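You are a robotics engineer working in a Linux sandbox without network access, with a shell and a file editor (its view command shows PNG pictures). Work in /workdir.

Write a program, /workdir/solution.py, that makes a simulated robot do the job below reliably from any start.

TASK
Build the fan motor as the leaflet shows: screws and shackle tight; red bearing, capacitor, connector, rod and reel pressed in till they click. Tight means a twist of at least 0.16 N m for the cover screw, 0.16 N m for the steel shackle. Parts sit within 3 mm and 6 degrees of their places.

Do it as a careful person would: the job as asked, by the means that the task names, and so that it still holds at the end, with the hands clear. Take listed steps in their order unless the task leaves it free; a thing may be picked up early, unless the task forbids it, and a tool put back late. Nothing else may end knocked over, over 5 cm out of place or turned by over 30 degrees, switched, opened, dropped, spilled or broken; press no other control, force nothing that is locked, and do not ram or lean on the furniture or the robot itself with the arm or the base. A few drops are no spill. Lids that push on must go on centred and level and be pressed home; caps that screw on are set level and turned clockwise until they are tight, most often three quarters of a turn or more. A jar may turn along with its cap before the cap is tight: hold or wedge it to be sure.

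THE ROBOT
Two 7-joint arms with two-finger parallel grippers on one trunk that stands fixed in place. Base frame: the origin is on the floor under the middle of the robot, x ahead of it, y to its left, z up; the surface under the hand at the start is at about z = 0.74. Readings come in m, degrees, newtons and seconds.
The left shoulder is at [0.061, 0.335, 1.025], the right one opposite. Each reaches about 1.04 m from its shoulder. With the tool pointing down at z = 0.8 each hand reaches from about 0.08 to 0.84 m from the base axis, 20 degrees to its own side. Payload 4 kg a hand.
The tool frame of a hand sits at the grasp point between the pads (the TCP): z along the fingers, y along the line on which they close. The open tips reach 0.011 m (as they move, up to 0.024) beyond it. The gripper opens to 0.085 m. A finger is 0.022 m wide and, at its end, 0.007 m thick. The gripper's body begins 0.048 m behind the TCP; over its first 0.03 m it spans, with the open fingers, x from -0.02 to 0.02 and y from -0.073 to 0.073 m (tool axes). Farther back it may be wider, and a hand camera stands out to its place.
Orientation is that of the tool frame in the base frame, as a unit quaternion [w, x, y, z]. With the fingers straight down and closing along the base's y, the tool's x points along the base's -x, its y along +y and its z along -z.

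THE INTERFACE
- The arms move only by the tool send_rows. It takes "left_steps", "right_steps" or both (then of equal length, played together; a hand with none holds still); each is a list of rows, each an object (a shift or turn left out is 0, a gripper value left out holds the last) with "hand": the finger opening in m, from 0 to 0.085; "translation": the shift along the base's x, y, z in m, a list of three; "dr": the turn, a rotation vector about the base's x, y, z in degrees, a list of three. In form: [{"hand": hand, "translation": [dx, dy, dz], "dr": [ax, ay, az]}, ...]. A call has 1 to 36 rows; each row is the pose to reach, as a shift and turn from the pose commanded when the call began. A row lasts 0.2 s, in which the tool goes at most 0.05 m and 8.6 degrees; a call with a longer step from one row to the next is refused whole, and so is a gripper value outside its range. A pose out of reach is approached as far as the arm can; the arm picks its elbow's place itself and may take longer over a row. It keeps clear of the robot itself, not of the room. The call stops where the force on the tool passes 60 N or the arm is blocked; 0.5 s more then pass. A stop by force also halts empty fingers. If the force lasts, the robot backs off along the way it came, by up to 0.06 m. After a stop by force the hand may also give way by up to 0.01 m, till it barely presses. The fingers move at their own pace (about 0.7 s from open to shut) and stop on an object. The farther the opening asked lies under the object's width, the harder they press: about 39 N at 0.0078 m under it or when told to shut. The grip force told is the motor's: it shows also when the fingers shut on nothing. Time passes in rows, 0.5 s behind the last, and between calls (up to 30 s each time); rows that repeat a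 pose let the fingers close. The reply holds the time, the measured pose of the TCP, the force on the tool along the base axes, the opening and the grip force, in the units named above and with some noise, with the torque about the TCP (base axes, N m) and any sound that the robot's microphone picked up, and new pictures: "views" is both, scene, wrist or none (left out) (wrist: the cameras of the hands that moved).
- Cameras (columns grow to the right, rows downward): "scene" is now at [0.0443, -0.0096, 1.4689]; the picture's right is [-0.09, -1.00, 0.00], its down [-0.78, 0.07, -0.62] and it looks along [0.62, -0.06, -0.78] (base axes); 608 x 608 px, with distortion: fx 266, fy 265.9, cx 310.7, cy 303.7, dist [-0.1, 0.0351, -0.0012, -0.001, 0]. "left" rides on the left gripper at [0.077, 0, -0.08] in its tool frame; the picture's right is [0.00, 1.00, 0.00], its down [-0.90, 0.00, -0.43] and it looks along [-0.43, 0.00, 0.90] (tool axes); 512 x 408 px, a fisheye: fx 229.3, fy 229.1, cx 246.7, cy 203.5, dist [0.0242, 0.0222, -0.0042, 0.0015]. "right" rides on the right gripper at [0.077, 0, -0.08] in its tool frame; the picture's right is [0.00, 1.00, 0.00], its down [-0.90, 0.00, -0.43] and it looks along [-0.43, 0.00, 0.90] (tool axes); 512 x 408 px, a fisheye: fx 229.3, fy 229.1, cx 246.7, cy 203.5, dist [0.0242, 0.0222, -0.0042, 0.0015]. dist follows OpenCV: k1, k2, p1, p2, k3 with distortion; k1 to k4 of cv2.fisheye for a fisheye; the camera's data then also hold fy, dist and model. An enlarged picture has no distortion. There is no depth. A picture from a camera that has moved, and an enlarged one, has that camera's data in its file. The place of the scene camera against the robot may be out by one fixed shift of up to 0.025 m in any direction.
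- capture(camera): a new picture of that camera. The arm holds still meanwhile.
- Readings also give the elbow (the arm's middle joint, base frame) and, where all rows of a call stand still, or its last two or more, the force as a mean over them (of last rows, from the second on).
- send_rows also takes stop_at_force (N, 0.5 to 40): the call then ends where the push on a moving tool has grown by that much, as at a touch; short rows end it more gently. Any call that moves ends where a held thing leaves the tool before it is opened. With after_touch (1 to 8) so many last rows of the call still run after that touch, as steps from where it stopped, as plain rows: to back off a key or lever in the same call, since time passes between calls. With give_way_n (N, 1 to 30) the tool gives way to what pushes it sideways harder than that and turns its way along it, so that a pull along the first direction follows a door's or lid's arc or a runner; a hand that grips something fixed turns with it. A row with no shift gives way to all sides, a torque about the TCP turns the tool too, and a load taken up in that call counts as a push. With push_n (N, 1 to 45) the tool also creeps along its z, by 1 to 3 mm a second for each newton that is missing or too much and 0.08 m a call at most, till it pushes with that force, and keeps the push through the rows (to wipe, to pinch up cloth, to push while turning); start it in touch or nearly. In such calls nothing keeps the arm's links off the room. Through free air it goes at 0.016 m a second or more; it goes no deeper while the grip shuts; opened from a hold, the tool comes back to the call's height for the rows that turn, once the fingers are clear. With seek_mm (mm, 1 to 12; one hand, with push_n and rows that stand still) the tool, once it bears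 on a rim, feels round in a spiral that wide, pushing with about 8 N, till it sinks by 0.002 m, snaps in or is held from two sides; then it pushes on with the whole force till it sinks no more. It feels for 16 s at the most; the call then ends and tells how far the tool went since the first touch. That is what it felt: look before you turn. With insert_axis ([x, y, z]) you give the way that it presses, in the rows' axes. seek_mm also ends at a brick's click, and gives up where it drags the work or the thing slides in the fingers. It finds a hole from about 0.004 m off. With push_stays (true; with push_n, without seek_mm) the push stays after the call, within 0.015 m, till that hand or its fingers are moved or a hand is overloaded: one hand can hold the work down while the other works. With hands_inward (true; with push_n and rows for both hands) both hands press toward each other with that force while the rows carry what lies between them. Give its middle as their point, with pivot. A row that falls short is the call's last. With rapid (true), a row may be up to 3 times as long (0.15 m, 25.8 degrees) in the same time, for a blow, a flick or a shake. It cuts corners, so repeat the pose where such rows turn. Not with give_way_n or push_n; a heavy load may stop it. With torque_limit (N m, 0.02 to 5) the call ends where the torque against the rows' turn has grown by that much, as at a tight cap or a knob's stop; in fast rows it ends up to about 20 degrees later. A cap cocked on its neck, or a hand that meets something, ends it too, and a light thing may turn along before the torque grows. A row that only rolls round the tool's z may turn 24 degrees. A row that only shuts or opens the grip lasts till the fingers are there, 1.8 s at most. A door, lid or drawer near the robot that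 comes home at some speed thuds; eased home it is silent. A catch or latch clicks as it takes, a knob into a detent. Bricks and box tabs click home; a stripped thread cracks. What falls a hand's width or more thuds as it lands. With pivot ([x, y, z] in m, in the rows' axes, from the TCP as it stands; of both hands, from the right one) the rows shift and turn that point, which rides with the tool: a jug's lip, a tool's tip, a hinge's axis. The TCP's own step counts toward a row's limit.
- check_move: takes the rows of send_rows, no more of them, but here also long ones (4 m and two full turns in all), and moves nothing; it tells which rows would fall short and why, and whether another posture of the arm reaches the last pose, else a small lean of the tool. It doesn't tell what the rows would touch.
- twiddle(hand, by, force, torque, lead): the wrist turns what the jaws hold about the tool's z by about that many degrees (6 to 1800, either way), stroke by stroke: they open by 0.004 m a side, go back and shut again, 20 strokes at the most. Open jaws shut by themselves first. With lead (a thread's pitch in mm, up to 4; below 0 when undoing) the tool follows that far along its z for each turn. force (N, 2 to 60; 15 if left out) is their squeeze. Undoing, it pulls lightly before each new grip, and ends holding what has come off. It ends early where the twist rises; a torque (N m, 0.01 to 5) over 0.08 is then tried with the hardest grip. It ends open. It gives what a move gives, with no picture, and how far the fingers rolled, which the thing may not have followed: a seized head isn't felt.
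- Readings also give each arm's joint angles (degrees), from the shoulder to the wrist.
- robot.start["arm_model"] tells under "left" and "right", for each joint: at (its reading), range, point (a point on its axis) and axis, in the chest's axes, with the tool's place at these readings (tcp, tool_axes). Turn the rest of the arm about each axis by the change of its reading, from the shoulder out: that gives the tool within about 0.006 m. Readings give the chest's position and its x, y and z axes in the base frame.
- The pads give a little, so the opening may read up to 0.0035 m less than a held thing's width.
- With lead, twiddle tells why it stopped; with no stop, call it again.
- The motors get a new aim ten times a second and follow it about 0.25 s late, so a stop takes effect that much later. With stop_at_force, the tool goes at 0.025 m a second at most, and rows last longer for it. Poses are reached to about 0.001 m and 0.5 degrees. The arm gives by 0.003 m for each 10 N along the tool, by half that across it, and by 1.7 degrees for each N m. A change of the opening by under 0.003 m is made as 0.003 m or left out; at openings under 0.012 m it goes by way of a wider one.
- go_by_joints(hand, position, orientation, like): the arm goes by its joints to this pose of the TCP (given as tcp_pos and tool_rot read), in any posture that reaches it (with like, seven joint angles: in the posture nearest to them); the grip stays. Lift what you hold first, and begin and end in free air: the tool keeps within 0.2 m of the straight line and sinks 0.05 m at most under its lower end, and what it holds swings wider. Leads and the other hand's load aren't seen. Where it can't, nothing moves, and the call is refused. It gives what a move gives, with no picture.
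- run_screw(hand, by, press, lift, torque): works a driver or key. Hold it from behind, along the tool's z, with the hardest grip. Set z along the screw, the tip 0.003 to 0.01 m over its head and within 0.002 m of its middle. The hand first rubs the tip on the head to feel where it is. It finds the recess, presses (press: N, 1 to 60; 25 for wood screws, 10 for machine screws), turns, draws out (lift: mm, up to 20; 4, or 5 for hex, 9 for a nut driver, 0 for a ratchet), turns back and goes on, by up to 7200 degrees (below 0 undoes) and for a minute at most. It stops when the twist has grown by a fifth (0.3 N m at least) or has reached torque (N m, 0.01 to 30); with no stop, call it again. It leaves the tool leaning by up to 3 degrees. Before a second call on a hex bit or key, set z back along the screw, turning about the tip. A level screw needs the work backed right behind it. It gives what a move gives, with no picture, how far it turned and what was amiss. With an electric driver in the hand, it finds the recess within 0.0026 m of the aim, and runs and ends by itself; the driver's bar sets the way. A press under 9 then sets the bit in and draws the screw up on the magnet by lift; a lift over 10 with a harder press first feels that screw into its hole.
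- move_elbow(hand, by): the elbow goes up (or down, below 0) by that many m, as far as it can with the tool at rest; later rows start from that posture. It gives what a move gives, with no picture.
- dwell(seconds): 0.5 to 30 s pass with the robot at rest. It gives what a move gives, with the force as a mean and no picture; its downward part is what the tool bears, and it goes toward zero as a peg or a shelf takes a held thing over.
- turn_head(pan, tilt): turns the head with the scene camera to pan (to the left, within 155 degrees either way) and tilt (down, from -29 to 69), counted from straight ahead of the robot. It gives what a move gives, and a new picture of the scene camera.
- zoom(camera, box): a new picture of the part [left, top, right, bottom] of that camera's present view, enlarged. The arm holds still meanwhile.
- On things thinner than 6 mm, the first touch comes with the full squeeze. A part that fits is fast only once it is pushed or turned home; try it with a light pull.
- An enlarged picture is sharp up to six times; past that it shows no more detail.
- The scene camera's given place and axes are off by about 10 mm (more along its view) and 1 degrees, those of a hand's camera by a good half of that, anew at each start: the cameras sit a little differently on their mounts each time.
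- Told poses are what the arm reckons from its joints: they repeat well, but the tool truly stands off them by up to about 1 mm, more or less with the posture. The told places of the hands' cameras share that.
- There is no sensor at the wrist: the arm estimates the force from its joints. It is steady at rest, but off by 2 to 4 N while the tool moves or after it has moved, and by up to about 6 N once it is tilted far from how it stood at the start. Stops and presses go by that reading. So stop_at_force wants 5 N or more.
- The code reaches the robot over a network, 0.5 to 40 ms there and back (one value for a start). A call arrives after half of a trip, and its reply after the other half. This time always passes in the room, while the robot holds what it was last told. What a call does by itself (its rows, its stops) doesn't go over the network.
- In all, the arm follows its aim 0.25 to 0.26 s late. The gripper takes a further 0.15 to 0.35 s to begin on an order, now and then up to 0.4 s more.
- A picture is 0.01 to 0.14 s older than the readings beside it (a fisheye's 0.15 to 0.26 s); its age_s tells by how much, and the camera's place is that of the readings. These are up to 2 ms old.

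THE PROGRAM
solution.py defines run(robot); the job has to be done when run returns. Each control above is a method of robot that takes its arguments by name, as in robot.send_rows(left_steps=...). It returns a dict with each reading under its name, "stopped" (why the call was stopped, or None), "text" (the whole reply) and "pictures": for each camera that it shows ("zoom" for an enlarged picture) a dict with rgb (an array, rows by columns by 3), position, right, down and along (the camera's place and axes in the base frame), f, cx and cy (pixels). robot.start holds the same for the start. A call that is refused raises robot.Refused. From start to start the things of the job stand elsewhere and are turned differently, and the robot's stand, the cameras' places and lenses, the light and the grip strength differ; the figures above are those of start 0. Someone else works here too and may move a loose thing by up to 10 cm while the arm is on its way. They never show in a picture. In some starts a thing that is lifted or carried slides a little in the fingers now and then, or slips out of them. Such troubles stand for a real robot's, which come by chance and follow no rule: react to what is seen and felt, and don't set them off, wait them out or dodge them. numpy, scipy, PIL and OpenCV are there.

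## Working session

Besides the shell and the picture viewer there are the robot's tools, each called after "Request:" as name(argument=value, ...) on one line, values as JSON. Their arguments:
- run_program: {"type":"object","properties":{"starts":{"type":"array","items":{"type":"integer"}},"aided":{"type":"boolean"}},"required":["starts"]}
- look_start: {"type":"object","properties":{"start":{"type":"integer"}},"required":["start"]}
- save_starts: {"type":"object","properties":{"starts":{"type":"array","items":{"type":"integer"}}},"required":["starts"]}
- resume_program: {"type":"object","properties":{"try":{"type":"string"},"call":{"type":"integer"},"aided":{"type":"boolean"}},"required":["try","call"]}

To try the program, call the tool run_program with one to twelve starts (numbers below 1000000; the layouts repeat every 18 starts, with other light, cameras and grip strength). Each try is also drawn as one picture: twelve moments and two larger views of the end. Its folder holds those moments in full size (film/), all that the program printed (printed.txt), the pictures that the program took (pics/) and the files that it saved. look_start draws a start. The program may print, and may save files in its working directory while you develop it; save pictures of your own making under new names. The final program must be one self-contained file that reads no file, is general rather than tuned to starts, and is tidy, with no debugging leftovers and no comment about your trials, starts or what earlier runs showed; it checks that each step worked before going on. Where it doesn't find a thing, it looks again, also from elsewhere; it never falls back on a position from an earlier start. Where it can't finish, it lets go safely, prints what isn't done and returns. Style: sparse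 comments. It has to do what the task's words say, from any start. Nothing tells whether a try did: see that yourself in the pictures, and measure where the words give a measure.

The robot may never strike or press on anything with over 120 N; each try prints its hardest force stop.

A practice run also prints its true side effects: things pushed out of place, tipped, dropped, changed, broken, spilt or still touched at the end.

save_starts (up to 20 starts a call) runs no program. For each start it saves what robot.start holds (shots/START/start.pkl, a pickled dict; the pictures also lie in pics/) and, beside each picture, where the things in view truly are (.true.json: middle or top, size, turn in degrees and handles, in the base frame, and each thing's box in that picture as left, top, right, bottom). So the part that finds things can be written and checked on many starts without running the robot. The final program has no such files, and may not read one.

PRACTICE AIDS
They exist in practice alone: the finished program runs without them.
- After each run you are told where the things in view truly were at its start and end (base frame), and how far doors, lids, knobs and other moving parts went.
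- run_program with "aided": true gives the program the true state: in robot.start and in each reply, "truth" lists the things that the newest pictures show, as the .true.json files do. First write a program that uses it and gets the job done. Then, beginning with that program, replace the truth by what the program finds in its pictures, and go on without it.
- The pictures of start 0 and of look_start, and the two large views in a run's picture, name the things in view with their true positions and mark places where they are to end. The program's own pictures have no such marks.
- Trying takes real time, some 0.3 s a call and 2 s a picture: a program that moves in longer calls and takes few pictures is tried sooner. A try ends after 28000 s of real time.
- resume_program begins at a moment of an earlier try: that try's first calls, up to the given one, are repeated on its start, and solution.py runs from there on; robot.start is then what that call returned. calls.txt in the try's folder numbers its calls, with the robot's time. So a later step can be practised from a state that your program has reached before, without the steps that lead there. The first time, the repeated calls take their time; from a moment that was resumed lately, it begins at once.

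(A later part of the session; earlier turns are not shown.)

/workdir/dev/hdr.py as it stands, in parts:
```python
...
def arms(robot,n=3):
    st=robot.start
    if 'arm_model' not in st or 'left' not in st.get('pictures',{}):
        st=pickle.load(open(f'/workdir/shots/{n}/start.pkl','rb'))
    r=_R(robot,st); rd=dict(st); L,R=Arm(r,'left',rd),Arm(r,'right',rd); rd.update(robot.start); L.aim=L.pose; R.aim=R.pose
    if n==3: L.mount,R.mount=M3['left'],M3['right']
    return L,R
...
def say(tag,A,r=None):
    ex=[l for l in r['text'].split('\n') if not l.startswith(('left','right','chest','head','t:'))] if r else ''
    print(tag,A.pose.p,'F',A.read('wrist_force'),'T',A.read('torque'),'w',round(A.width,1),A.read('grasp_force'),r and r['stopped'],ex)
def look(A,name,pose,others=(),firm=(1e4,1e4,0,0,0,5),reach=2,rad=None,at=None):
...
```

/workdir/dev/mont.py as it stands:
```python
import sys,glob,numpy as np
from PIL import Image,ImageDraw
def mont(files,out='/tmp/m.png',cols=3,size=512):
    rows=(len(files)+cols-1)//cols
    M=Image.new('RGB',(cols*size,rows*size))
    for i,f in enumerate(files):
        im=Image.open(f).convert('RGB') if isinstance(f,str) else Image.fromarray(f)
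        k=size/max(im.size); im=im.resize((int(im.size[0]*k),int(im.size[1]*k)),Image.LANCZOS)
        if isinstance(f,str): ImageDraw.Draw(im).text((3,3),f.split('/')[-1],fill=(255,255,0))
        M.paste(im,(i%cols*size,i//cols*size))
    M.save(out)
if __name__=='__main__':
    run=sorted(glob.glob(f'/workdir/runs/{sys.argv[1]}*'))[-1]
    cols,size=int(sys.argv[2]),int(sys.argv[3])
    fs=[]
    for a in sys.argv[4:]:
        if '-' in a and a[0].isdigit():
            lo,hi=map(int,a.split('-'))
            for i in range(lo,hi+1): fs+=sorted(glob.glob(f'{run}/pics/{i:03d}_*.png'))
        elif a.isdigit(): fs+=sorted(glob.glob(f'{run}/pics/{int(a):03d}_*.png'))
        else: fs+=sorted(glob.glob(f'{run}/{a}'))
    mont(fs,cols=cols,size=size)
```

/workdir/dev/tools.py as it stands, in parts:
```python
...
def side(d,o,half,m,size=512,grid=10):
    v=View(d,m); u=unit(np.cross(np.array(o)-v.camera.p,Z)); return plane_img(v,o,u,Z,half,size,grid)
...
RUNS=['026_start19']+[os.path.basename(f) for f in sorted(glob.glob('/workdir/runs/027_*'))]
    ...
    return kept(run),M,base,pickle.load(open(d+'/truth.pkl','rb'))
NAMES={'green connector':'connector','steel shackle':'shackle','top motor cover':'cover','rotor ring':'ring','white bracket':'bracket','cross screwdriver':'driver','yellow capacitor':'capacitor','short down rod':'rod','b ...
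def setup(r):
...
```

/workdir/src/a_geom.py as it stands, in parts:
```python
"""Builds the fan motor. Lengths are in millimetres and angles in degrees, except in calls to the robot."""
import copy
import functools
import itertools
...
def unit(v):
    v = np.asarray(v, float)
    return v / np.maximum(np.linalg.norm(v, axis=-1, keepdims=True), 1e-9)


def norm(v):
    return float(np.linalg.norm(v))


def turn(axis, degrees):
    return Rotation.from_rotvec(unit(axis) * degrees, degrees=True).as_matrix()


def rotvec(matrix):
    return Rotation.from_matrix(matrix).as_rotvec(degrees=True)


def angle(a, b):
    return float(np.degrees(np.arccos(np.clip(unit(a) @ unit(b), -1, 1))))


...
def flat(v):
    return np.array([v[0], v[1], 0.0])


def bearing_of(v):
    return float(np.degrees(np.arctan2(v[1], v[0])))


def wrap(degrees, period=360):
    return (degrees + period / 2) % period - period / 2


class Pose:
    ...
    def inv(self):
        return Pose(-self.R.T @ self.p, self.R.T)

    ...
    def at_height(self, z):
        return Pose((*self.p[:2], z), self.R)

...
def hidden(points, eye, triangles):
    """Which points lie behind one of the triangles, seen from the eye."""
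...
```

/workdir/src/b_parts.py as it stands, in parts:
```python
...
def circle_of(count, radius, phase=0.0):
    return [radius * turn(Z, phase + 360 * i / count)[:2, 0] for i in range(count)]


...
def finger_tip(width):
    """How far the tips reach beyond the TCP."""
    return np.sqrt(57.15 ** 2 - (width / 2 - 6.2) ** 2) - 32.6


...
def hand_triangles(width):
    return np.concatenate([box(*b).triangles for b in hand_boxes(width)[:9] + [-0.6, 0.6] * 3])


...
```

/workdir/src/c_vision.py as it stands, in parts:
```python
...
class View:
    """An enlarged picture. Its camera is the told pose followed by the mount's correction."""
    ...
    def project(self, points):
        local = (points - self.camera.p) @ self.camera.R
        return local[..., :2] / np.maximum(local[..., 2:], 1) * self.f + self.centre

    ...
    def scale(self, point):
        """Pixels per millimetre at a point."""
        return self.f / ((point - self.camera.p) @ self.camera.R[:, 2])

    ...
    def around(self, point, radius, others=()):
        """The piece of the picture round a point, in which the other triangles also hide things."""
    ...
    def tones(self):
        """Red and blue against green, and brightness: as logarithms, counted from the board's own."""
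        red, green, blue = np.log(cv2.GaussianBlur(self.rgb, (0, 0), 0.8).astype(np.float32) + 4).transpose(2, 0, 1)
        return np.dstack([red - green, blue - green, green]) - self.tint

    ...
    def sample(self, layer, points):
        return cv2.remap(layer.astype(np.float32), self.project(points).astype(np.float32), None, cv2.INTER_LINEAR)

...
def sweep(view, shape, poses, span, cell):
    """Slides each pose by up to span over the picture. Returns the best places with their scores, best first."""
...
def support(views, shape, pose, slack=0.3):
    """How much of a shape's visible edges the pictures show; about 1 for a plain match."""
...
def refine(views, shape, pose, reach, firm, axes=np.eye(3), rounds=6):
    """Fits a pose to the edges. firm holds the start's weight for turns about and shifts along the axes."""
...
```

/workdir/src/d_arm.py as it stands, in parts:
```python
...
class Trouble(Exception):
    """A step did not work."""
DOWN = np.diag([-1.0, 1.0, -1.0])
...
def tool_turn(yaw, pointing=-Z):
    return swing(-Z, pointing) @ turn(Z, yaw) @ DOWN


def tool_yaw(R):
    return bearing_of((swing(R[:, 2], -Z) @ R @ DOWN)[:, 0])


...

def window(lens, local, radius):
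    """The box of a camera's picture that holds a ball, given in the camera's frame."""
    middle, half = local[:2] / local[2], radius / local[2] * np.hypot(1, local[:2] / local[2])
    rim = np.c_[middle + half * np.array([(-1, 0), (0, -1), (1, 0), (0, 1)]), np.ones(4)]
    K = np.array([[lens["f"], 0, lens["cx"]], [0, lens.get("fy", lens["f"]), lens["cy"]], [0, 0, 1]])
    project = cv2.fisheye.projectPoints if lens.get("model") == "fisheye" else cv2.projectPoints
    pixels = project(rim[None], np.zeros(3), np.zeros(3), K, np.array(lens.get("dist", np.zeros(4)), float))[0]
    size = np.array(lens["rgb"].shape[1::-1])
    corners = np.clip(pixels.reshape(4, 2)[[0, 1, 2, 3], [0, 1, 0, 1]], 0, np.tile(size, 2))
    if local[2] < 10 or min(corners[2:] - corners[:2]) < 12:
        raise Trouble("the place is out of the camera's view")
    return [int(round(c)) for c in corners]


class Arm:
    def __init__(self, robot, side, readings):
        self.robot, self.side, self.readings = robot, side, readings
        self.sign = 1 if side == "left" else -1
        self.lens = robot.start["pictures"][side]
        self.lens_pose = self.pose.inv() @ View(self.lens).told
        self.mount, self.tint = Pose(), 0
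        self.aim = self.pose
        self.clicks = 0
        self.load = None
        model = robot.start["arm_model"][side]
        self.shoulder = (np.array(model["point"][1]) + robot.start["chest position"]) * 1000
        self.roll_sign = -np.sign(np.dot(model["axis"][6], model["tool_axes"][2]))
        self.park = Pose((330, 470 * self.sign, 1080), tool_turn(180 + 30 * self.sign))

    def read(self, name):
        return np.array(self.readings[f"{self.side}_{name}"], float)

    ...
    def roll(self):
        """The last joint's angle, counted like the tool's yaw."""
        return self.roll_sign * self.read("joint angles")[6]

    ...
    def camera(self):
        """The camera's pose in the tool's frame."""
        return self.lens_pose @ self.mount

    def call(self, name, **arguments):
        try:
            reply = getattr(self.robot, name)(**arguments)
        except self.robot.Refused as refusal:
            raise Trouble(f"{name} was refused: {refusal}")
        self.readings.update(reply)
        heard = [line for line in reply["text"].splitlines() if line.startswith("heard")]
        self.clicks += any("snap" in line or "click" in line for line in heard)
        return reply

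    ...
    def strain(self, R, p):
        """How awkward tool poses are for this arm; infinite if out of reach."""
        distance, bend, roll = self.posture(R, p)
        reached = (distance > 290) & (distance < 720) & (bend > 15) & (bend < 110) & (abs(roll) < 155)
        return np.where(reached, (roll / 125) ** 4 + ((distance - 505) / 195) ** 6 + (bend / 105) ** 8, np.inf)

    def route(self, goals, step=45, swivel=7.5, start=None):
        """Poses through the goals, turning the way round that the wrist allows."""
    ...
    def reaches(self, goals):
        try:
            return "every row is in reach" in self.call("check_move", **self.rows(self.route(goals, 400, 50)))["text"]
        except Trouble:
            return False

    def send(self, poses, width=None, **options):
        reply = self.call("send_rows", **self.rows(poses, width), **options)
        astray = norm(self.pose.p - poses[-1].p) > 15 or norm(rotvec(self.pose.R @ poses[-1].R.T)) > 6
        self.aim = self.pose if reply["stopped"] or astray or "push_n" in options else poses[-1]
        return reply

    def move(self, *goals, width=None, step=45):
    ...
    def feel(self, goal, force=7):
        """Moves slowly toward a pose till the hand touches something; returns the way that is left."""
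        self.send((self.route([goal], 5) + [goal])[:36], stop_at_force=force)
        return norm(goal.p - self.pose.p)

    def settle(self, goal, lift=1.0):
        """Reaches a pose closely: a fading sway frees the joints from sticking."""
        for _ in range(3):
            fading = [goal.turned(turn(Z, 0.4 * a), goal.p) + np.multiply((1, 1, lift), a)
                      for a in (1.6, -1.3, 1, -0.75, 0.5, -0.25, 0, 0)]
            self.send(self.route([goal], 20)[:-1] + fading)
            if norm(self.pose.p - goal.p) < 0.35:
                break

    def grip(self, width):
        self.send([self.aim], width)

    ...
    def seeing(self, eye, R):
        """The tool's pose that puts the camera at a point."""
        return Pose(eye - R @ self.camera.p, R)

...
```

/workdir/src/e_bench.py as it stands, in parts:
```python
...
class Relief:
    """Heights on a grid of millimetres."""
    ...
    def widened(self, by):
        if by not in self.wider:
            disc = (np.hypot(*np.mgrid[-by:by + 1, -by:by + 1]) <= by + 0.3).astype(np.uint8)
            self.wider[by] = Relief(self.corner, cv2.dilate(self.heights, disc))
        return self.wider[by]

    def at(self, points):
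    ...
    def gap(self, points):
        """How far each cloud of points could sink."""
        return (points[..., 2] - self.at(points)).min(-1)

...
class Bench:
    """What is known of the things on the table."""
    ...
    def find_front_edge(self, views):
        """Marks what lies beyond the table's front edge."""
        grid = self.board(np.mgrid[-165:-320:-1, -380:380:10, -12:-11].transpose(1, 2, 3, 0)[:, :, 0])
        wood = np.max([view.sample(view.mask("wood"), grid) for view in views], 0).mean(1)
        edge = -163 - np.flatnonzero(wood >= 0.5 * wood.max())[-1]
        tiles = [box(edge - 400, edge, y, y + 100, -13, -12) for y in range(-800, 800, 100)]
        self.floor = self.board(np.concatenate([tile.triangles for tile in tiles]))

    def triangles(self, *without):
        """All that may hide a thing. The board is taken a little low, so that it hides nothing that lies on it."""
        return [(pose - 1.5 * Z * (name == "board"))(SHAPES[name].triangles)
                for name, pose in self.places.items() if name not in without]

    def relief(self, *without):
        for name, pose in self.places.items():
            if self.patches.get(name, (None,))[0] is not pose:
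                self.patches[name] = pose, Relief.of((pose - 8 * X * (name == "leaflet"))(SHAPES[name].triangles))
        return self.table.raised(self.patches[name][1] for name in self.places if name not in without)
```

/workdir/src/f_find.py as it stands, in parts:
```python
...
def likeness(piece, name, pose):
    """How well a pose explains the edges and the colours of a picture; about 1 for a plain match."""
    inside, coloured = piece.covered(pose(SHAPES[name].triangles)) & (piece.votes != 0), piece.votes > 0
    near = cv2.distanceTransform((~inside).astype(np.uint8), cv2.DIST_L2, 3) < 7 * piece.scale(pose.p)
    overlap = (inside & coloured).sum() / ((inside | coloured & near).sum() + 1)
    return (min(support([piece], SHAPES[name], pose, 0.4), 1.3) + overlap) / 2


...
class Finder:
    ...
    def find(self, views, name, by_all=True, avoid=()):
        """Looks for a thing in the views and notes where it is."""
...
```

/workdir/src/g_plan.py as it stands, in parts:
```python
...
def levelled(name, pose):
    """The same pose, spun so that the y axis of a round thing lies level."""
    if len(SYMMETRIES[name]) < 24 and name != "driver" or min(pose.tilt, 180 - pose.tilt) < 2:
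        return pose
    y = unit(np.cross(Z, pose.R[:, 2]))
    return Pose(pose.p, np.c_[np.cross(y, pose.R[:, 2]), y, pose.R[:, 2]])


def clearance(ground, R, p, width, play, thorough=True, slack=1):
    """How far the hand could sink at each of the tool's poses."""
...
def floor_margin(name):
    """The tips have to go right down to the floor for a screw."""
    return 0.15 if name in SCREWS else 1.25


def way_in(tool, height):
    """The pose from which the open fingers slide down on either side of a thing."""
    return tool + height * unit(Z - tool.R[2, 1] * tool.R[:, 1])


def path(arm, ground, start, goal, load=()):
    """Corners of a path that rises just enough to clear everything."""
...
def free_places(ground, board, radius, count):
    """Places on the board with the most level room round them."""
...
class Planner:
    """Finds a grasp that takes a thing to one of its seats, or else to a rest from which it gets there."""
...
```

```bash
cd /workdir; python3 - <<'E'
s=open('src/e_bench.py').read()
s=s.replace('''            disc = (np.hypot(*np.mgrid[-by:by + 1, -by:by + 1]) <= by + 0.3).astype(np.uint8)
            self.wider[by] = Relief(self.corner, cv2.dilate(self.heights, disc))
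''','''            last = (by - 1) % 3 + 1
            disc = (np.hypot(*np.mgrid[-last:last + 1, -last:last + 1]) <= last + 0.3).astype(np.uint8)
            self.wider[by] = Relief(self.corner, cv2.dilate(self.widened(by - last).heights, disc))
''').replace('''        if by not in self.wider:
''','''        if by and by not in self.wider:
''').replace("        return self.wider[by]\n","        return self.wider.get(by, self)\n")
open('src/e_bench.py','w').write(s)
s=open('src/d_arm.py').read()
s=s.replace('''            self.send(self.route([goal], 20)[:-1] + fading)
''','''            self.send(self.route([goal], 20)[:-1] + fading)
            self.aim = self.pose
''')
open('src/d_arm.py','w').write(s)
E
cat > src/h_look.py <<'E'
# ---------------------------------------------------------------- looking round

def board_in_scene(picture):
    """About where the middle of the green board is, from the scene camera."""
    view = View(picture)
    grid = np.mgrid[100:1000:4, -800:800:4, 750:751].transpose(1, 2, 3, 0)[:, :, 0].astype(float)
    pixels = cv2.projectPoints(view.camera.inv()(grid).reshape(-1, 1, 3), np.zeros(3), np.zeros(3), lens_matrix(picture),
                               np.array(picture["dist"], float))[0].reshape(*grid.shape[:2], 2)
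    red, green, blue = np.log(cv2.remap(view.rgb, pixels.astype(np.float32), None, cv2.INTER_LINEAR) + 10.0).transpose(2, 0, 1)
    greenish = np.clip((green - red) * 4, 0, 1) * np.clip((green - blue) * 8 + 0.5, 0, 1)
    inner, outer = (cv2.boxFilter(greenish, -1, size, normalize=False, borderType=cv2.BORDER_CONSTANT)
                    for size in ((195, 80), (215, 100)))
    return Pose(grid[np.unravel_index((2 * inner - outer).argmax(), inner.shape)])


class Workshop:
    """Both arms, and what they know of the bench."""

    def __init__(self, robot):
        readings = dict(robot.start)
        self.arms = [Arm(robot, side, readings) for side in ("left", "right")]
        self.mounted = ["base"]
        self.bench = self.finder = self.places = None
        self.mistaken = {}

    def other(self, arm):
        return self.arms[arm is self.arms[0]]

    def arm_for(self, point):
        return self.arms[int(point[1] < 0.4 * self.bench.board.p[1])]

    def travel(self, arm, goal, width=None):
        load = [arm.load.pose(SHAPES[arm.load.name].skin)] if arm.load else []
        rise, *rest = path(arm, self.bench.relief(), arm.aim, goal, load)
        if width is not None and rise.p[2] > arm.aim.p[2] + 10:
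            arm.move(rise)
        arm.move(rise, *rest, width=width, step=35 if arm.load else 45)

    def park(self, arm):
        if norm(arm.aim.p - arm.park.p) > 20:
            self.travel(arm, arm.park)

    def make_ready(self, arm):
        self.park(self.other(arm))

    def begin(self):
        for arm in self.arms:
            arm.move(arm.pose.at_height(arm.park.p[2]), arm.park)
        scene = self.arms[0].call("capture", camera="scene")["pictures"]["scene"]
        base = board_in_scene(scene) @ BASE_ON_BOARD
        for arm in self.arms:
            base = self.calibrate(arm, base)
        self.bench = Bench(base @ BASE_ON_BOARD.inv())
        self.finder, self.places = Finder(self.bench), self.bench.places
        self.places["base"] = base
        self.find_leaflet(scene)
        views = self.survey(0)
        self.places["board"] = refine(views, SHAPES["board"], self.bench.board, 5, (1e4, 1e4, 0, 0, 0, 1e4))
        self.bench.find_front_edge(views)
        self.find_all(views)

    def calibrate(self, arm, base):
        """Finds how a hand's camera sits, from views all round the lower cover."""
        shape, views = SHAPES["base"], []
        ahead = bearing_of(base.p - arm.shoulder) + 180
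        for roll, height, lean in ((0, 290, 0), (-110, 220, 22), (-110, 108, 0), (0, 108, 0), (110, 108, 0), (110, 220, 22)):
            R = tool_turn(ahead + roll) @ turn(Y, lean)
            goal = arm.seeing(base(shape.middle) - R @ arm.camera.R[:, 2] * height, R) if lean else Pose(base(height * Z), R)
            arm.move(goal, goal, width=85)
            views.append(arm.view(base(shape.middle), 105 if views else 170))
            if len(views) == 1:
                base = sweep(views[0], shape, [base], 70, 2)[0][1]
        base, arm.mount = calibrate(views, shape, base)
        if support(views, shape, base) < 0.3:
            raise Trouble("the lower cover is not to be seen")
        arm.tint = np.median(views[0].sample(views[0].tones(), base(np.c_[circle_of(360, 110), np.zeros(360)])[None])[0], 0)
        log("calibrated", arm.side, base.p, base.yaw, support(views, shape, base))  #dev
        level = Pose(arm.aim.p, tool_turn(tool_yaw(arm.aim.R)))
        arm.move(level.at_height(base.p[2] + 250), level.at_height(1050), arm.park)
        return base

    def find_leaflet(self, scene):
        """The scene camera's place is known only roughly, so the leaflet is measured against the board."""
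        board, shape = self.bench.board, SHAPES["leaflet"]
        box_ = window(scene, View(scene).camera.inv()(board((130, 0, 60))), 400)
        view = View(self.arms[0].call("zoom", camera="scene", box=box_)["pictures"]["zoom"])
        seen = sweep(view, SHAPES["board"], [board @ Pose(dz * Z) for dz in range(-40, 41, 10)], 70, 3)[0][1]
        seen = refine([view], SHAPES["board"], seen, 10, (0.1, 0.1, 0, 0, 0, 0))
        guesses = [seen @ Pose((228, 0, -12), turn(Z, yaw)) for yaw in range(-18, 19, 3)]
        brightness = view.tones()[..., 2]
        view.votes = np.where(brightness > np.percentile(brightness, 70), 0.3, -0.3).astype(np.float32)
        found = refine([view], shape, sweep(view, shape, guesses, 120, 3)[0][1], 8, (1e3, 1e3, 0, 0, 0, 1e3), seen.R)
        self.places["leaflet"] = board @ seen.inv() @ found
        log("leaflet", self.places["leaflet"].p - board.p, self.places["leaflet"].yaw, support([view], shape, found, 2))  #dev
        keep("leaflet", view, [("board", seen), ("leaflet", found)])  #dev

    def standpoints(self, arm, point, distance, slopes, dislike=lambda eyes: 0):
        """Poses with the fingers down from which the camera sees a point at these angles from the vertical."""
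        ground, options = self.bench.relief(), []
        for yaw, farther in itertools.product(range(0, 360, 30), (1, 1.2, 1.45, 1.8)):
            R = tool_turn(yaw)
            eyes = [point + distance * farther * turn(R[:, 1], -slope) @ Z for slope in slopes]
            poses = [arm.seeing(eye, R) for eye in eyes]
            turns, places = np.array([R] * len(poses)), np.array([pose.p for pose in poses])
            cost = arm.strain(turns, places).mean() + 3 * farther + abs(wrap(yaw - tool_yaw(arm.aim.R))) / 300
            if np.isfinite(cost) and clearance(ground, turns, places, 85, 0, slack=12).min() > 15:
                options.append((cost + dislike(eyes), poses))
        for _, poses in sorted(options, key=lambda option: option[0])[:6]:
            if arm.reaches(path(arm, ground, arm.aim, poses[0]) + poses[1:]):
                return poses
        raise Trouble("there is no standpoint for the camera")

    def overview(self, arm, point):
        self.make_ready(arm)
        self.travel(arm, self.standpoints(arm, point, 300, (4,))[0], 85)
        return [arm.view(point, radius) for radius in (135, 240)]

    def survey(self, round_):
        """Pictures of the whole table from above; each round takes other standpoints."""
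        views, columns = [], ((0, 210, 420), (105, 315, 500))[round_ % 2]
        rows = ((-105, 100), (-160, 0, 130))[round_ % 2]
        for arm in self.arms:
            for i, y in enumerate(columns[::-1]):
                for x in rows[::1 if i % 2 else -1]:
                    if y or (x > 0) == (arm.sign > 0):
                        with contextlib.suppress(Trouble):
                            views += self.overview(arm, self.bench.board((x, arm.sign * y, 0)))
        return views

    def loose(self):
        held = [arm.load.name for arm in self.arms if arm.load]
        return [name for name in LOOKS if name not in self.mounted + held]

    def find_all(self, views):
        for name in self.loose():
            self.places.pop(name, None)
        for name in self.loose():
            score = self.finder.find(views, name, avoid=self.mistaken.get(name[:5], ()))
            log("found", name, score, *told(self, name))  #dev

    def study(self, name):
        """Looks closely at a thing, from above and aslant; False if it is not where it was."""
        shape, pose = SHAPES[name], self.places[name]
        point, others = pose(shape.middle), np.concatenate(self.bench.triangles(name))

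        def dislike(eyes):
            covered = np.mean([hidden(pose(shape.skin[::6]), eye, others).mean() for eye in eyes])
            return 12 * covered - 3 * (name in DOTS) * abs(unit(eyes[1] - point) @ pose.R[:, 2])

        for arm in (self.arm_for(point), self.other(self.arm_for(point))):
            with contextlib.suppress(Trouble):
                self.make_ready(arm)
                views = []
                for standpoint in self.standpoints(arm, point, max(175, 130 + shape.radius), (5, 35), dislike):
                    self.travel(arm, standpoint, 85)
                    views.append(arm.view(point, shape.radius + 30))
                found = self.finder.study(views, name)
                log("study", name, found, *told(self, name))  #dev
                [keep("study", v, [(name, self.places[name])], name=name, places=self.places, before=pose) for v in views]  #dev
                return found
        return False

    def locate(self, name):
        """Finds a thing: where it was, then round about, then anywhere."""
        last = self.places.get(name)
        for round_ in range(5):
            if name in self.places:
                if self.study(name):
                    return
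                last = self.places.pop(name)
                self.mistaken.setdefault(name[:5], []).extend([last(SHAPES[name].middle)] * (round_ > 0))
            avoid = self.mistaken.get(name[:5], ())
            if round_ == 0 and last:
                point = last(SHAPES[name].middle)
                views = self.overview(self.arm_for(point), np.r_[point[:2], self.bench.board.p[2]])
            elif round_ < 4:
                views = self.survey(round_)
                self.find_all(views)
            if round_ < 4 and name not in self.places:
                self.finder.find(views, name, by_all=False, avoid=avoid)
        raise Trouble(f"the {name} is nowhere to be seen")

    def sight(self, arm, name, point, radius):
        """A picture in which everything but one thing counts as being in the way."""
        load = [(arm.pose @ arm.load.pose)(SHAPES[arm.load.name].triangles)] if arm.load and arm.load.name != name else []
        return arm.view(point, radius).around(point, 2 * radius, self.bench.triangles(name) + load)

    def measure_motor(self, arm):
        anchor = "cover" if "cover" in self.mounted else "base"
        shape, before = SHAPES[anchor], self.places[anchor]
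        view = self.sight(arm, anchor, before(shape.middle), 100)
        found = refine([view], shape, before, 4, (1e4, 1e4, 0.002, 0, 0, 2), rounds=8)
        log("  motor", found.p - before.p, found.yaw - before.yaw, support([view], shape, found))  #dev
        keep("motor", view, [(anchor, found)], before=before)  #dev
        for name in self.mounted:
            self.places[name] = found @ before.inv() @ self.places[name]

    def measure(self, arm, name, point, radius):
        """Measures a mounted part closely round a point."""
        view = self.sight(arm, name, point, radius)
        spin = 0.01 if name in ("bracket", "shackle") else 1e3
        found = refine([view], SHAPES[name], self.places[name], 2.2, (1e3, 1e3, spin, 0.05, 0.05, 100))
        log("  host", name, found.p - self.places[name].p, found.yaw, support([view], SHAPES[name], found))  #dev
        keep("host", view, [(name, found)], before=self.places[name])  #dev
        self.places[name] = found
E
python3 - <<'E'
s=open('/workdir/src/d_arm.py').read()
s=s.replace('''    K = np.array([[lens["f"], 0, lens["cx"]], [0, lens.get("fy", lens["f"]), lens["cy"]], [0, 0, 1]])
''','').replace("np.zeros(3), np.zeros(3), K, np.array","np.zeros(3), np.zeros(3), lens_matrix(lens), np.array")
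s=s.replace('''def window(''','''def lens_matrix(lens):
    return np.array([[lens["f"], 0, lens["cx"]], [0, lens.get("fy", lens["f"]), lens["cy"]], [0, 0, 1]])


def window(''')
s=s.replace('''        self.readings.update(reply)
''','''        self.readings.update(reply)
        log_call(self, name, arguments, reply)  #dev
''')
open('/workdir/src/d_arm.py','w').write(s)
s=open('/workdir/src/a_geom.py').read()
s=s.replace("import copy\n","import contextlib\nimport copy\n")
open('/workdir/src/a_geom.py','w').write(s)
E
cat > src/i_hands.py <<'E'
# ---------------------------------------------------------------- picking up and putting down

# Poses in the tool's frame: the one believed, and the one that the picture gave when it was last taken.
Load = namedtuple("Load", "name width pose pictured match")
IN_HAND = (0.3, 0.005, 0.3, 0, 0.5, 0.1)


def widest_play(ground, name, tool, width, most):
    """How far each finger can open beyond a thing, with some room to spare."""
    for play in np.arange(most, 3, -1.5):
        if clearance(ground, tool.R, tool.p, width, play, slack=2)[0] > floor_margin(name) - 1:
            return play
    return 3


class Hands(Workshop):
    def recheck(self, arm, name, pose):
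        """The pose of a thing right under the hand, if it is still there."""
        shape, point = SHAPES[name], pose(SHAPES[name].middle)
        piece = self.finder.piece(arm.view(point, min(shape.radius + 14, 115)), name, point, 12)
        slid = [found for _, found in sweep(piece, shape, [pose], 5, np.clip(shape.radius / 25, 0.4, 1))]
        fits = [refine([piece], shape, start, 1.8, (1e3, 1e3, 0.01, 0, 0, 1e3)) for start in [pose] + slid]
        score, found = max(((likeness(piece, name, fit), fit) for fit in fits), key=lambda f: f[0])
        log("  recheck", name, score, found.p - pose.p)  #dev
        keep("recheck", piece, [(name, found)], before=pose)  #dev
        if score < 0.8 * LIKELY:
            raise Trouble(f"the {name} is no longer where it was")
        self.places[name] = found
        return found

    def pick(self, plan):
        arm, name, ground = plan.arm, plan.name, self.bench.relief(plan.name)
        tool = plan.start @ plan.grasp
        room = clearance(ground, tool.R, tool.p, plan.width, 3)[0]
        self.travel(arm, way_in(tool, 45), plan.width + 2 * widest_play(ground, name, tool, plan.width, 9))
        pose = self.recheck(arm, name, plan.start)
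        tool = pose @ plan.grasp
        arm.move(way_in(tool, 40))
        if all(arm.feel(way_in(tool, 3), force) > 2.5 for force in (7, 10)):
            raise Trouble(f"the fingers met something on the way to the {name}")
        arm.settle(way_in(tool, 2.5), lift=0.4)
        if room < 1.2:
            arm.feel(tool - 4 * Z, 6)
            higher = arm.pose.p[2] - tool.p[2] + room
            log("  touch", higher, room, arm.read("wrist_force"))  #dev
            pose += np.clip(higher, -2.5, 2.5) * Z
            arm.move(arm.aim + 1.0 * Z)
            pose = self.recheck(arm, name, pose)
            arm.settle((pose @ plan.grasp) + (0.5 - room) * Z, lift=0)
        else:
            arm.move(tool)
        self.close_on(arm, name, plan.width, pose)
        arm.move(way_in(arm.aim, 30), step=15)

    def close_on(self, arm, name, width, pose):
        """Grips a thing and measures how it sits between the pads."""
        shape = SHAPES[name]
        arm.grip(0)
        log("  grip", name, arm.width, width, arm.pose.p, arm.pose.R[:, 2], *told(self, name, pose))  #dev
        if not width - 3.6 < arm.width < width + 1.8:
            raise Trouble(f"the fingers did not close on the {name}")
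        del self.places[name]
        view = self.sight(arm, name, pose(shape.middle), min(shape.radius + 10, 100))
        pose = refine([view], shape, pose, 2, (0.3, 0.3, 0.01, 0, 0, 100))
        pictured = refine([view], shape, pose, 0.6, IN_HAND, arm.pose.R)
        arm.load = Load(name, width, arm.pose.inv() @ pose, arm.pose.inv() @ pictured, support([view], shape, pictured))
        log("  held", arm.load.pose(shape.middle), arm.load.pictured(shape.middle), pose.tilt, arm.load.match)  #dev
        keep("held", view, [(name, pose)])  #dev

    def holds(self, arm):
        return arm.load is not None and arm.width > arm.load.width - 4.5

    def gauge(self, arm):
        """Notes how far the load has slid in the fingers."""
        load, tool = arm.load, arm.pose
        if not self.holds(arm):
            raise Trouble(f"the {load.name} has left the fingers")
        shape, expected = SHAPES[load.name], tool @ load.pictured
        view = arm.view(expected(shape.middle), min(shape.radius + 16, 100))
        found = refine([view], shape, expected, 1.2, IN_HAND, tool.R)
        if support([view], shape, found) < 0.85 * load.match:
            pads = tool((finger_tip(load.width) - 5) * Z)
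            starts = [expected.turned(turn(tool.R[:, 1], a), pads) - down * Z
                      for a in spread(6, 12, 20, 30) for down in (0, 3, 6, 10)]
            fits = [refine([view], shape, pose, 2, IN_HAND, tool.R) for _, pose in sweep(view, shape, starts, 4, 0.6)[:5]]
            found = max([found] + fits, key=lambda pose: support([view], shape, pose) + 0.05 * (pose is found))
        shift = np.linalg.norm(view.project(found(shape.skin)) - view.project(expected(shape.skin)), axis=1)
        shift = shift.mean() / view.scale(found.p)
        log("  gauge", shift, tool.inv()(found(shape.middle)) - load.pictured(shape.middle), rotvec(tool.R.T @ found.R @ load.pictured.R.T), support([view], shape, found), arm.width)  #dev
        keep("gauge", view, [(load.name, found)], before=expected)  #dev
        if shift > 0.3:
            pictured = tool.inv() @ found
            arm.load = load._replace(pose=pictured @ load.pictured.inv() @ load.pose, pictured=pictured)
        log("  in hand", *told(self, load.name, arm.pose @ arm.load.pose))  #dev

    def release(self, arm, lands=None):
        load, ground = arm.load, self.bench.relief()
        arm.grip(load.width + 2 * widest_play(ground, load.name, arm.pose + 2 * Z, load.width, 6))
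        self.places[load.name], arm.load = lands or arm.pose @ load.pose, None
        arm.move(way_in(arm.aim, 45), step=20)

    def put_down(self, arm, target):
        self.travel(arm, target @ arm.load.pose.inv() + 25 * Z)
        self.gauge(arm)
        tool = target @ arm.load.pose.inv()
        arm.move(tool + 12 * Z)
        arm.feel(tool - 3 * Z, 6)
        arm.move(arm.aim + 0.6 * Z)
        log("  put", (arm.pose @ arm.load.pose).p - target.p)  #dev
        self.release(arm, target)

    def recover(self, arm):
        """Empties a hand without dropping anything and lifts it clear."""
        arm.aim = arm.pose
        if arm.load and not self.holds(arm):
            shape, last = SHAPES[arm.load.name], arm.pose @ arm.load.pose
            self.places[arm.load.name] = self.bench.relief().rest(shape, last.R, last(shape.middle))
            arm.load = None
        if arm.load:
            shape, ground = SHAPES[arm.load.name], self.bench.relief()
            arm.move(way_in(arm.aim, 30), step=15)
            held = arm.pose @ arm.load.pose
            for place in free_places(ground, self.bench.board, min(shape.radius, 80), 4):
                target = held + flat(place - held(shape.middle))
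                target -= ground.gap(target(shape.skin)) * Z
                tool = target @ arm.load.pose.inv()
                if clearance(ground, tool.R, tool.p, arm.load.width, 3)[0] > -8 and arm.reaches([tool]):
                    return self.put_down(arm, target)
            arm.feel(arm.aim - 170 * Z)
            self.release(arm)
        elif norm(arm.pose.p - arm.park.p) > 20:
            if arm.read("grasp_force") > 5 and arm.width > 2:
                arm.grip(arm.width + 10)
            arm.move(arm.aim - 60 * arm.aim.R[:, 2] if arm.aim.R[2, 2] > -0.45 else way_in(arm.aim, 30), step=20)
E
cat > src/j_job.py <<'E'
# ---------------------------------------------------------------- the job

# Seats are poses on the host. Entries are heights over the seat at which a part meets a narrow fit; it may be let
# go as high as drop, and a part that clicks in stands as high as proud before that.
Step = namedtuple("Step", "name host seats entries drop proud", defaults=(0, 0))
EARS = [Pose(EAR_RADIUS * turn(Z, a) @ X - 3 * Z) for a in EAR_ANGLES]
LOWER_STEPS = [
    Step("red bearing", "base", [Pose(4 * Z)], (5,), drop=3.2, proud=3),
    Step("ring", "base", [Pose(22 * Z)], (7,), drop=5),
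    Step("stator", "base", [Pose(5.5 * Z)], (16, 8.5)),
    Step("spacer", "stator", [Pose(34.4 * Z)], (60,)),
    Step("blue bearing", "stator", [Pose(42.4 * Z)], (52,)),
    Step("cover", "base", [Pose(29 * Z)], (10, 1)),
    *(Step(name, "cover", EARS, (7,), drop=3.2) for name in SCREWS),
]
UPPER_STEPS = [
    Step("bracket", "stator", [Pose(53.5 * Z)], (41,)),
    *(Step(name, "bracket", [Pose((0, POCKETS[name], 9.3))], (4,), proud=2) for name in ("connector", "capacitor")),
    Step("rod", "stator", [Pose(73 * Z)], (21.5,), proud=5),
    Step("canopy", "rod", [Pose(-14.5 * Z)], (97,), drop=26),
    Step("shackle", "rod", [Pose(130.5 * Z)], (8,)),
    Step("reel", "shackle", [Pose((-18, 0, 39.5), ON_SIDE)], (28,), proud=3),
]
SCREW_TRAVEL, SHACKLE_TRAVEL = 5, 5
TIGHT = 0.26
FROM_BEHIND = Pose(180 * Z, DOWN)


def misfit(name, pose, seat):
    """How far a part is from a seat, in shares of what may pass."""
    middle = SHAPES[name].middle
    turning = min(norm(rotvec(pose.R @ R @ seat.R.T)) for R in SYMMETRIES[name])
    if len(SYMMETRIES[name]) >= 24 or name == "shackle":
        turning = min(angle(pose.R[:, 2], way * seat.R[:, 2]) for way in ((1, -1) if name == "reel" else (1,)))
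    lenient = 2 if name in SCREWS else 1
    return max(norm(pose(middle) - seat(middle)) / 2.8, turning / 5 / lenient, (name == "cover") * turning / 1.5)


class Job(Hands):
    def seats(self, step):
        seats = [self.places[step.host] @ seat for seat in step.seats]
        return [seat for seat in seats if step.name not in SCREWS
                or all(norm(seat.p - self.places[name].p) > 20 for name in SCREWS if name in self.mounted)]

    def attempt(self, what, action, tries):
        """Repeats an action till it reports that it is done, emptying the hands after each mishap."""
        for _ in range(tries):
            try:
                if action():
                    return
            except Trouble as trouble:
                print(f"{what}: {trouble}")
                log("TROUBLE", what, trouble)  #dev
                self.clear_hands()
        raise Trouble(f"{what} did not succeed")

    def clear_hands(self):
        for arm in sorted(self.arms, key=lambda arm: arm.load is not None):
            for _ in range(2):
                with contextlib.suppress(Trouble):
                    self.recover(arm)
                    if self.other(arm).load:
                        self.park(arm)
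                    break

    def mount(self, step):
        """Moves a part toward its seat; True once it sits there."""
        name = step.name
        self.locate(name)
        arm = self.arm_for(self.places[name](SHAPES[name].middle))
        seat = min(self.seats(step), key=lambda seat: misfit(name, self.places[name] - step.proud / 2 * Z, seat))
        clicks = self.clicks()
        if misfit(name, self.places[name] - step.proud / 2 * Z, seat) > 1:
            planner = Planner(self.arms, self.bench, name, self.seats(step), step.drop, arm)
            plan = planner.plan(self.make_ready, step.entries[0])
            log("plan", name, plan.arm.side, plan.final, plan.width, (plan.start @ plan.grasp).R[:, 2], (plan.target @ plan.grasp).R[:, 2], plan.target.p)  #dev
            arm = plan.arm
            self.pick(plan)
            if not plan.final:
                self.put_down(arm, plan.target)
                return False
            seat = self.insert(arm, step, self.places[step.host].inv() @ plan.target)
            if name == "shackle":
                seat = self.screw_on_shackle(arm)
            self.release(arm, seat)
        if step.proud and self.clicks() == clicks:
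            self.press(arm, name, seat)
        self.verify(arm, name, seat)
        self.mounted.append(name)
        return True

    def clicks(self):
        return sum(arm.clicks for arm in self.arms)

    def insert(self, arm, step, on_host):
        """Lowers the load into a seat on its host, and returns that seat."""
        shape = SHAPES[step.name]
        large = shape.radius > 55 and step.name != "rod"
        for _ in range(3):
            seat, ground = self.places[step.host] @ on_host, self.bench.relief()
            tool = seat @ arm.load.pose.inv()
            aside = -0.9 * shape.high[1] * large * flat(tool.R[:, 0])
            over = 18 + max(step.entries[0], *(-ground.widened(6).gap(seat(shape.skin) + shift) for shift in (aside, 0)))
            self.travel(arm, tool + aside + over * Z)
            self.measure_motor(arm)
            if step.host != "base" or not large:
                focus = (self.places[step.host] @ on_host).p + (0.8 * step.entries[0] + 28 * (step.name == "canopy")) * Z
                self.measure(arm, step.host, focus, 32)
            self.gauge(arm)
            seat = self.places[step.host] @ on_host
            if self.lower(arm, step, seat @ arm.load.pose.inv(), over):
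                return seat
            arm.move(arm.aim.at_height(tool.p[2] + over), step=15)
        raise Trouble(f"the {step.name} does not go into its place")

    def lower(self, arm, step, tool, over):
        hand_down = -clearance(self.bench.relief(), tool.R, tool.p, arm.load.width, 0.5)[0]
        if hand_down > step.drop + 1.5:
            raise Trouble(f"the fingers are in the way of the {step.name}")
        end, enough = max(hand_down, -2), max(hand_down, step.proud, 0) + 1.6
        arm.move(tool + over * Z, tool + (step.entries[0] + 6) * Z, step=15)
        for entry, below in zip(step.entries, step.entries[1:] + (None,)):
            arm.settle(tool + (entry + 3) * Z)
            log("  settled", arm.pose.p - tool.p, rotvec(arm.pose.R @ tool.R.T), *told(self, step.name, arm.pose @ arm.load.pose, step.host))  #dev
            height, limit = (end, enough) if below is None else (below + 3, below + 4.5)
            for force in (7, 11, None, 11):
                if force:
                    arm.feel(arm.aim.at_height(tool.p[2] + height), force)
                else:
                    reply = arm.send([arm.aim] * 4, push_n=12, seek_mm=3, insert_axis=[0, 0, -1])
                    log("  seek", reply["text"].split("\n")[0], reply["stopped"])  #dev
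                log("  lowered", force, arm.pose.p - tool.p, height, limit, arm.read("wrist_force"))  #dev
                if not self.holds(arm):
                    raise Trouble(f"the {step.name} has left the fingers")
                if arm.pose.p[2] - tool.p[2] < limit:
                    break
            else:
                return False
        if step.proud and hand_down < -1:
            arm.send([arm.aim] * 10, push_n=24)
            log("  pushed", arm.pose.p - tool.p, arm.read("wrist_force"), arm.clicks)  #dev
            arm.move(arm.aim + 2 * Z)
        return True

    def press(self, arm, name, seat):
        """Presses a part home with the shut fingers."""
        top = np.r_[seat(SHAPES[name].middle)[:2], seat(SHAPES[name].corners)[:, 2].max()]
        ground, clicks = self.bench.relief(name), self.clicks()
        tools = [Pose(top + finger_tip(0) * Z, tool_turn(tool_yaw(arm.aim.R) + a)) for a in spread(*range(15, 181, 15))]
        tool = next((q for q in tools if clearance(ground, q.R, q.p, 0, 0, slack=2)[0] > 2 and arm.reaches([q])), None)
        if tool is None:
            raise Trouble(f"the fingers cannot press the {name}")
        self.travel(arm, tool + 14 * Z, 0)
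        arm.settle(tool + 9 * Z)
        arm.feel(tool - 3 * Z)
        log("  on top", arm.pose.p - tool.p)  #dev
        for force in (25, 42):
            arm.send([arm.aim] * 10, push_n=force)
            log("  pressed", arm.pose.p - tool.p, arm.read("wrist_force"), self.clicks() - clicks)  #dev
            if self.clicks() > clicks:
                break
        arm.move(tool + 45 * Z, step=20)
        arm.grip(50)

    def verify(self, arm, name, seat):
        shape = SHAPES[name]
        view = self.sight(arm, name, seat(shape.middle), min(shape.radius + 10, 100))
        found = refine([view], shape, seat, 2.5, (0.02, 0.02, 0.002, 0, 0, 1), rounds=8)
        log("verify", name, found(shape.middle) - seat(shape.middle), found.tilt, found.yaw - seat.yaw, misfit(name, found, seat), support([view], shape, found), *told(self, name, found))  #dev
        keep("verify", view, [(name, found)], before=seat)  #dev
        if misfit(name, found, seat) > 1 or support([view], shape, found) < 0.2:
            self.places[name] = found
            raise Trouble(f"the {name} does not sit in its place")
        self.places[name] = seat

    # ------------------------------------------------------------ the shackle

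    def hold_rod(self, arm):
        """Takes the rod from the side, below the other hand, so that it cannot turn."""
        rod = self.places["rod"]
        turns = [tool_turn(-arm.sign * a, turn(Z, -arm.sign * a) @ unit((1, 0, -dip))) for a in range(30, 121, 15) for dip in (0.2, 0.35)]
        tools = sorted((Pose(rod(93 * Z) - 10 * R[:, 2], R) for R in turns), key=lambda q: arm.strain(q.R, q.p) - q.R[2, 2])
        for tool in tools:
            back = tool.R[:, 2]
            if arm.reaches([Pose(tool.p - 170 * back, arm.park.R).at_height(1060), tool - 170 * back, tool]):
                break
        else:
            raise Trouble("the other hand does not reach the rod")
        arm.move(Pose(tool.p - 170 * back, arm.park.R).at_height(1060), tool - 170 * back, tool - 70 * back, width=50)
        view = self.sight(arm, "rod", rod(100 * Z), 40)
        tool += refine([view], SHAPES["rod"], rod, 4, (1e3, 1e3, 1e3, 0.1, 0.1, 1e3)).p - rod.p
        arm.move(tool, step=20)
        arm.settle(tool)
        arm.grip(0)
        log("  rod held", arm.width, arm.read("wrist_force"), back, arm.read("joint angles"))  #dev

    def turn_till_tight(self, arm, axis, rest):
        """Turns on in small steps till the torque shows that a thread is tight."""
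        for _ in range(7):
            twist = arm.twist() - rest
            log("    twist", twist, arm.read("wrist_force"), arm.roll, arm.pose.p)  #dev
            if twist > TIGHT:
                return True
            arm.send([arm.aim.turned(turn(Z, -7), axis)] * 2)
        return False

    def screw_on_shackle(self, arm):
        holder, width = self.other(arm), arm.load.width
        self.hold_rod(holder)
        start = arm.pose @ arm.load.pose
        axis, turned = start.p, 0
        for _ in range(14):
            rest, yaw = arm.twist(), tool_yaw(arm.pose.R)
            by = np.clip(arm.roll + 125, 8, 270)
            rows = [arm.aim.turned(turn(Z, -a), axis) - (0.8 + 1.75 * a / 360) * Z for a in np.linspace(0, by, int(by / 8) + 2)]
            stopped = arm.send(rows + rows[-1:], torque_limit=0.22)["stopped"]
            turned += (yaw - tool_yaw(arm.pose.R) + 20) % 360 - 20
            log("  stroke", turned, (arm.pose @ arm.load.pose).p - start.p, stopped, arm.read("wrist_force"), rest, arm.roll, *told(self, "shackle", arm.pose @ arm.load.pose))  #dev
            if stopped and self.turn_till_tight(arm, axis, rest):
                break
            arm.move(arm.aim + 0.8 * Z)
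            if arm.roll < -60:
                held = arm.pose
                arm.grip(56)
                arm.send([held.turned(turn(Z, a), axis) for a in np.linspace(7.5, 180, 24)])
                arm.grip(0)
                if not width - 3.6 < arm.width < width + 3:
                    raise Trouble("the shackle has left the stud")
        else:
            raise Trouble("the shackle does not get tight")
        tight = arm.pose @ arm.load.pose
        arm.send([arm.aim.turned(turn(Z, 1), axis)])
        holder.grip(50)
        holder.move(holder.aim - 170 * holder.aim.R[:, 2])
        holder.move(Pose(holder.aim.p, holder.park.R).at_height(1060), holder.park)
        rod = self.places["rod"]
        return Pose(rod((130.5 - SHACKLE_TRAVEL) * Z), turn(Z, tight.yaw))

    # ------------------------------------------------------------ the screws

    def hand_over(self, giver, grasp, axis):
        """Passes the screwdriver to the other hand, which takes it with this grasp."""
        taker, shape, board = self.other(giver), SHAPES["driver"], self.bench.board
        R = tool_turn(90 * axis[1] / abs(axis[1]), axis * (1, 1, -1)) @ GRASPS["driver"].R[0].T
        driver = Pose(board((-40, -170 * np.sign(axis[1]), 230)) - 124 * axis, R)
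        held = giver.load.pose
        if grasp is FROM_BEHIND:
            self.travel(giver, driver @ held.inv())
            R = tool_turn(180, -(giver.pose @ held).R[:, 2])
        else:
            tool = tool_turn(180, -axis)
            self.travel(giver, Pose(driver(-held.inv().p @ -np.eye(3)), tool))
            R = (driver @ grasp).R
        driver = giver.pose @ held
        for back in (60, 15):
            across = unit(np.cross(R[:, 1], driver.R[:, 2]))
            tool = Pose(driver(grasp.p), R) if grasp is FROM_BEHIND else Pose(driver(grasp.p[2] * Z) - abs(grasp.p[0]) * R[:, 2], R)
            taker.move(*[tool - far * R[:, 2] for far in ((130, back) if back > 20 else (back,))], width=56)
            view = taker.view(driver(140 * Z), 60).around(driver(140 * Z), 120, [giver.pose(hand_triangles(giver.width))])
            found = refine([view], shape, driver, 5 if back > 20 else 2, (0.3, 0.3, 1e3, 0.1, 0.1, 3), driver.R, 9)
            log("  handover", found(grasp.p) - driver(grasp.p), support([view], shape, found))  #dev
            keep("handover", view, [("driver", found)], before=driver)  #dev
            tool += found(grasp.p[2] * Z) - driver(grasp.p[2] * Z)
            driver = found
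        taker.settle(tool)
        taker.grip(0)
        log("  taken", taker.width, taker.read("wrist_force"), giver.read("wrist_force"))  #dev
        if not 22 < taker.width < 36 or not self.holds(giver):
            raise Trouble("the other hand missed the screwdriver")
        giver.grip(56)
        held = taker.pose.inv() @ driver
        giver.load, taker.load = None, Load("driver", taker.width, held, held, 0.4)
        giver.move(giver.aim - 110 * giver.aim.R[:, 2])
        giver.move(Pose(giver.aim.p, tool_turn(tool_yaw(giver.aim.R))) + 60 * giver.sign * Y, giver.park)
        return taker

    def aim_driver(self, arm, name):
        """Measures the screw's head and the driver's tip from just above it; returns the middle of the head."""
        shape = SHAPES["driver"]
        head = self.places[name](SHAPES[name].high[2] * Z)
        R = tool_turn(bearing_of(head - arm.shoulder) + 180)
        self.travel(arm, Pose(head + 22 * Z - R @ arm.load.pose.p, R))
        if not self.holds(arm):
            raise Trouble("the screwdriver has left the fingers")
        driver = arm.pose @ arm.load.pose
        views = [arm.view(driver(80 * Z), 70), arm.view(driver(8 * Z), 28)]
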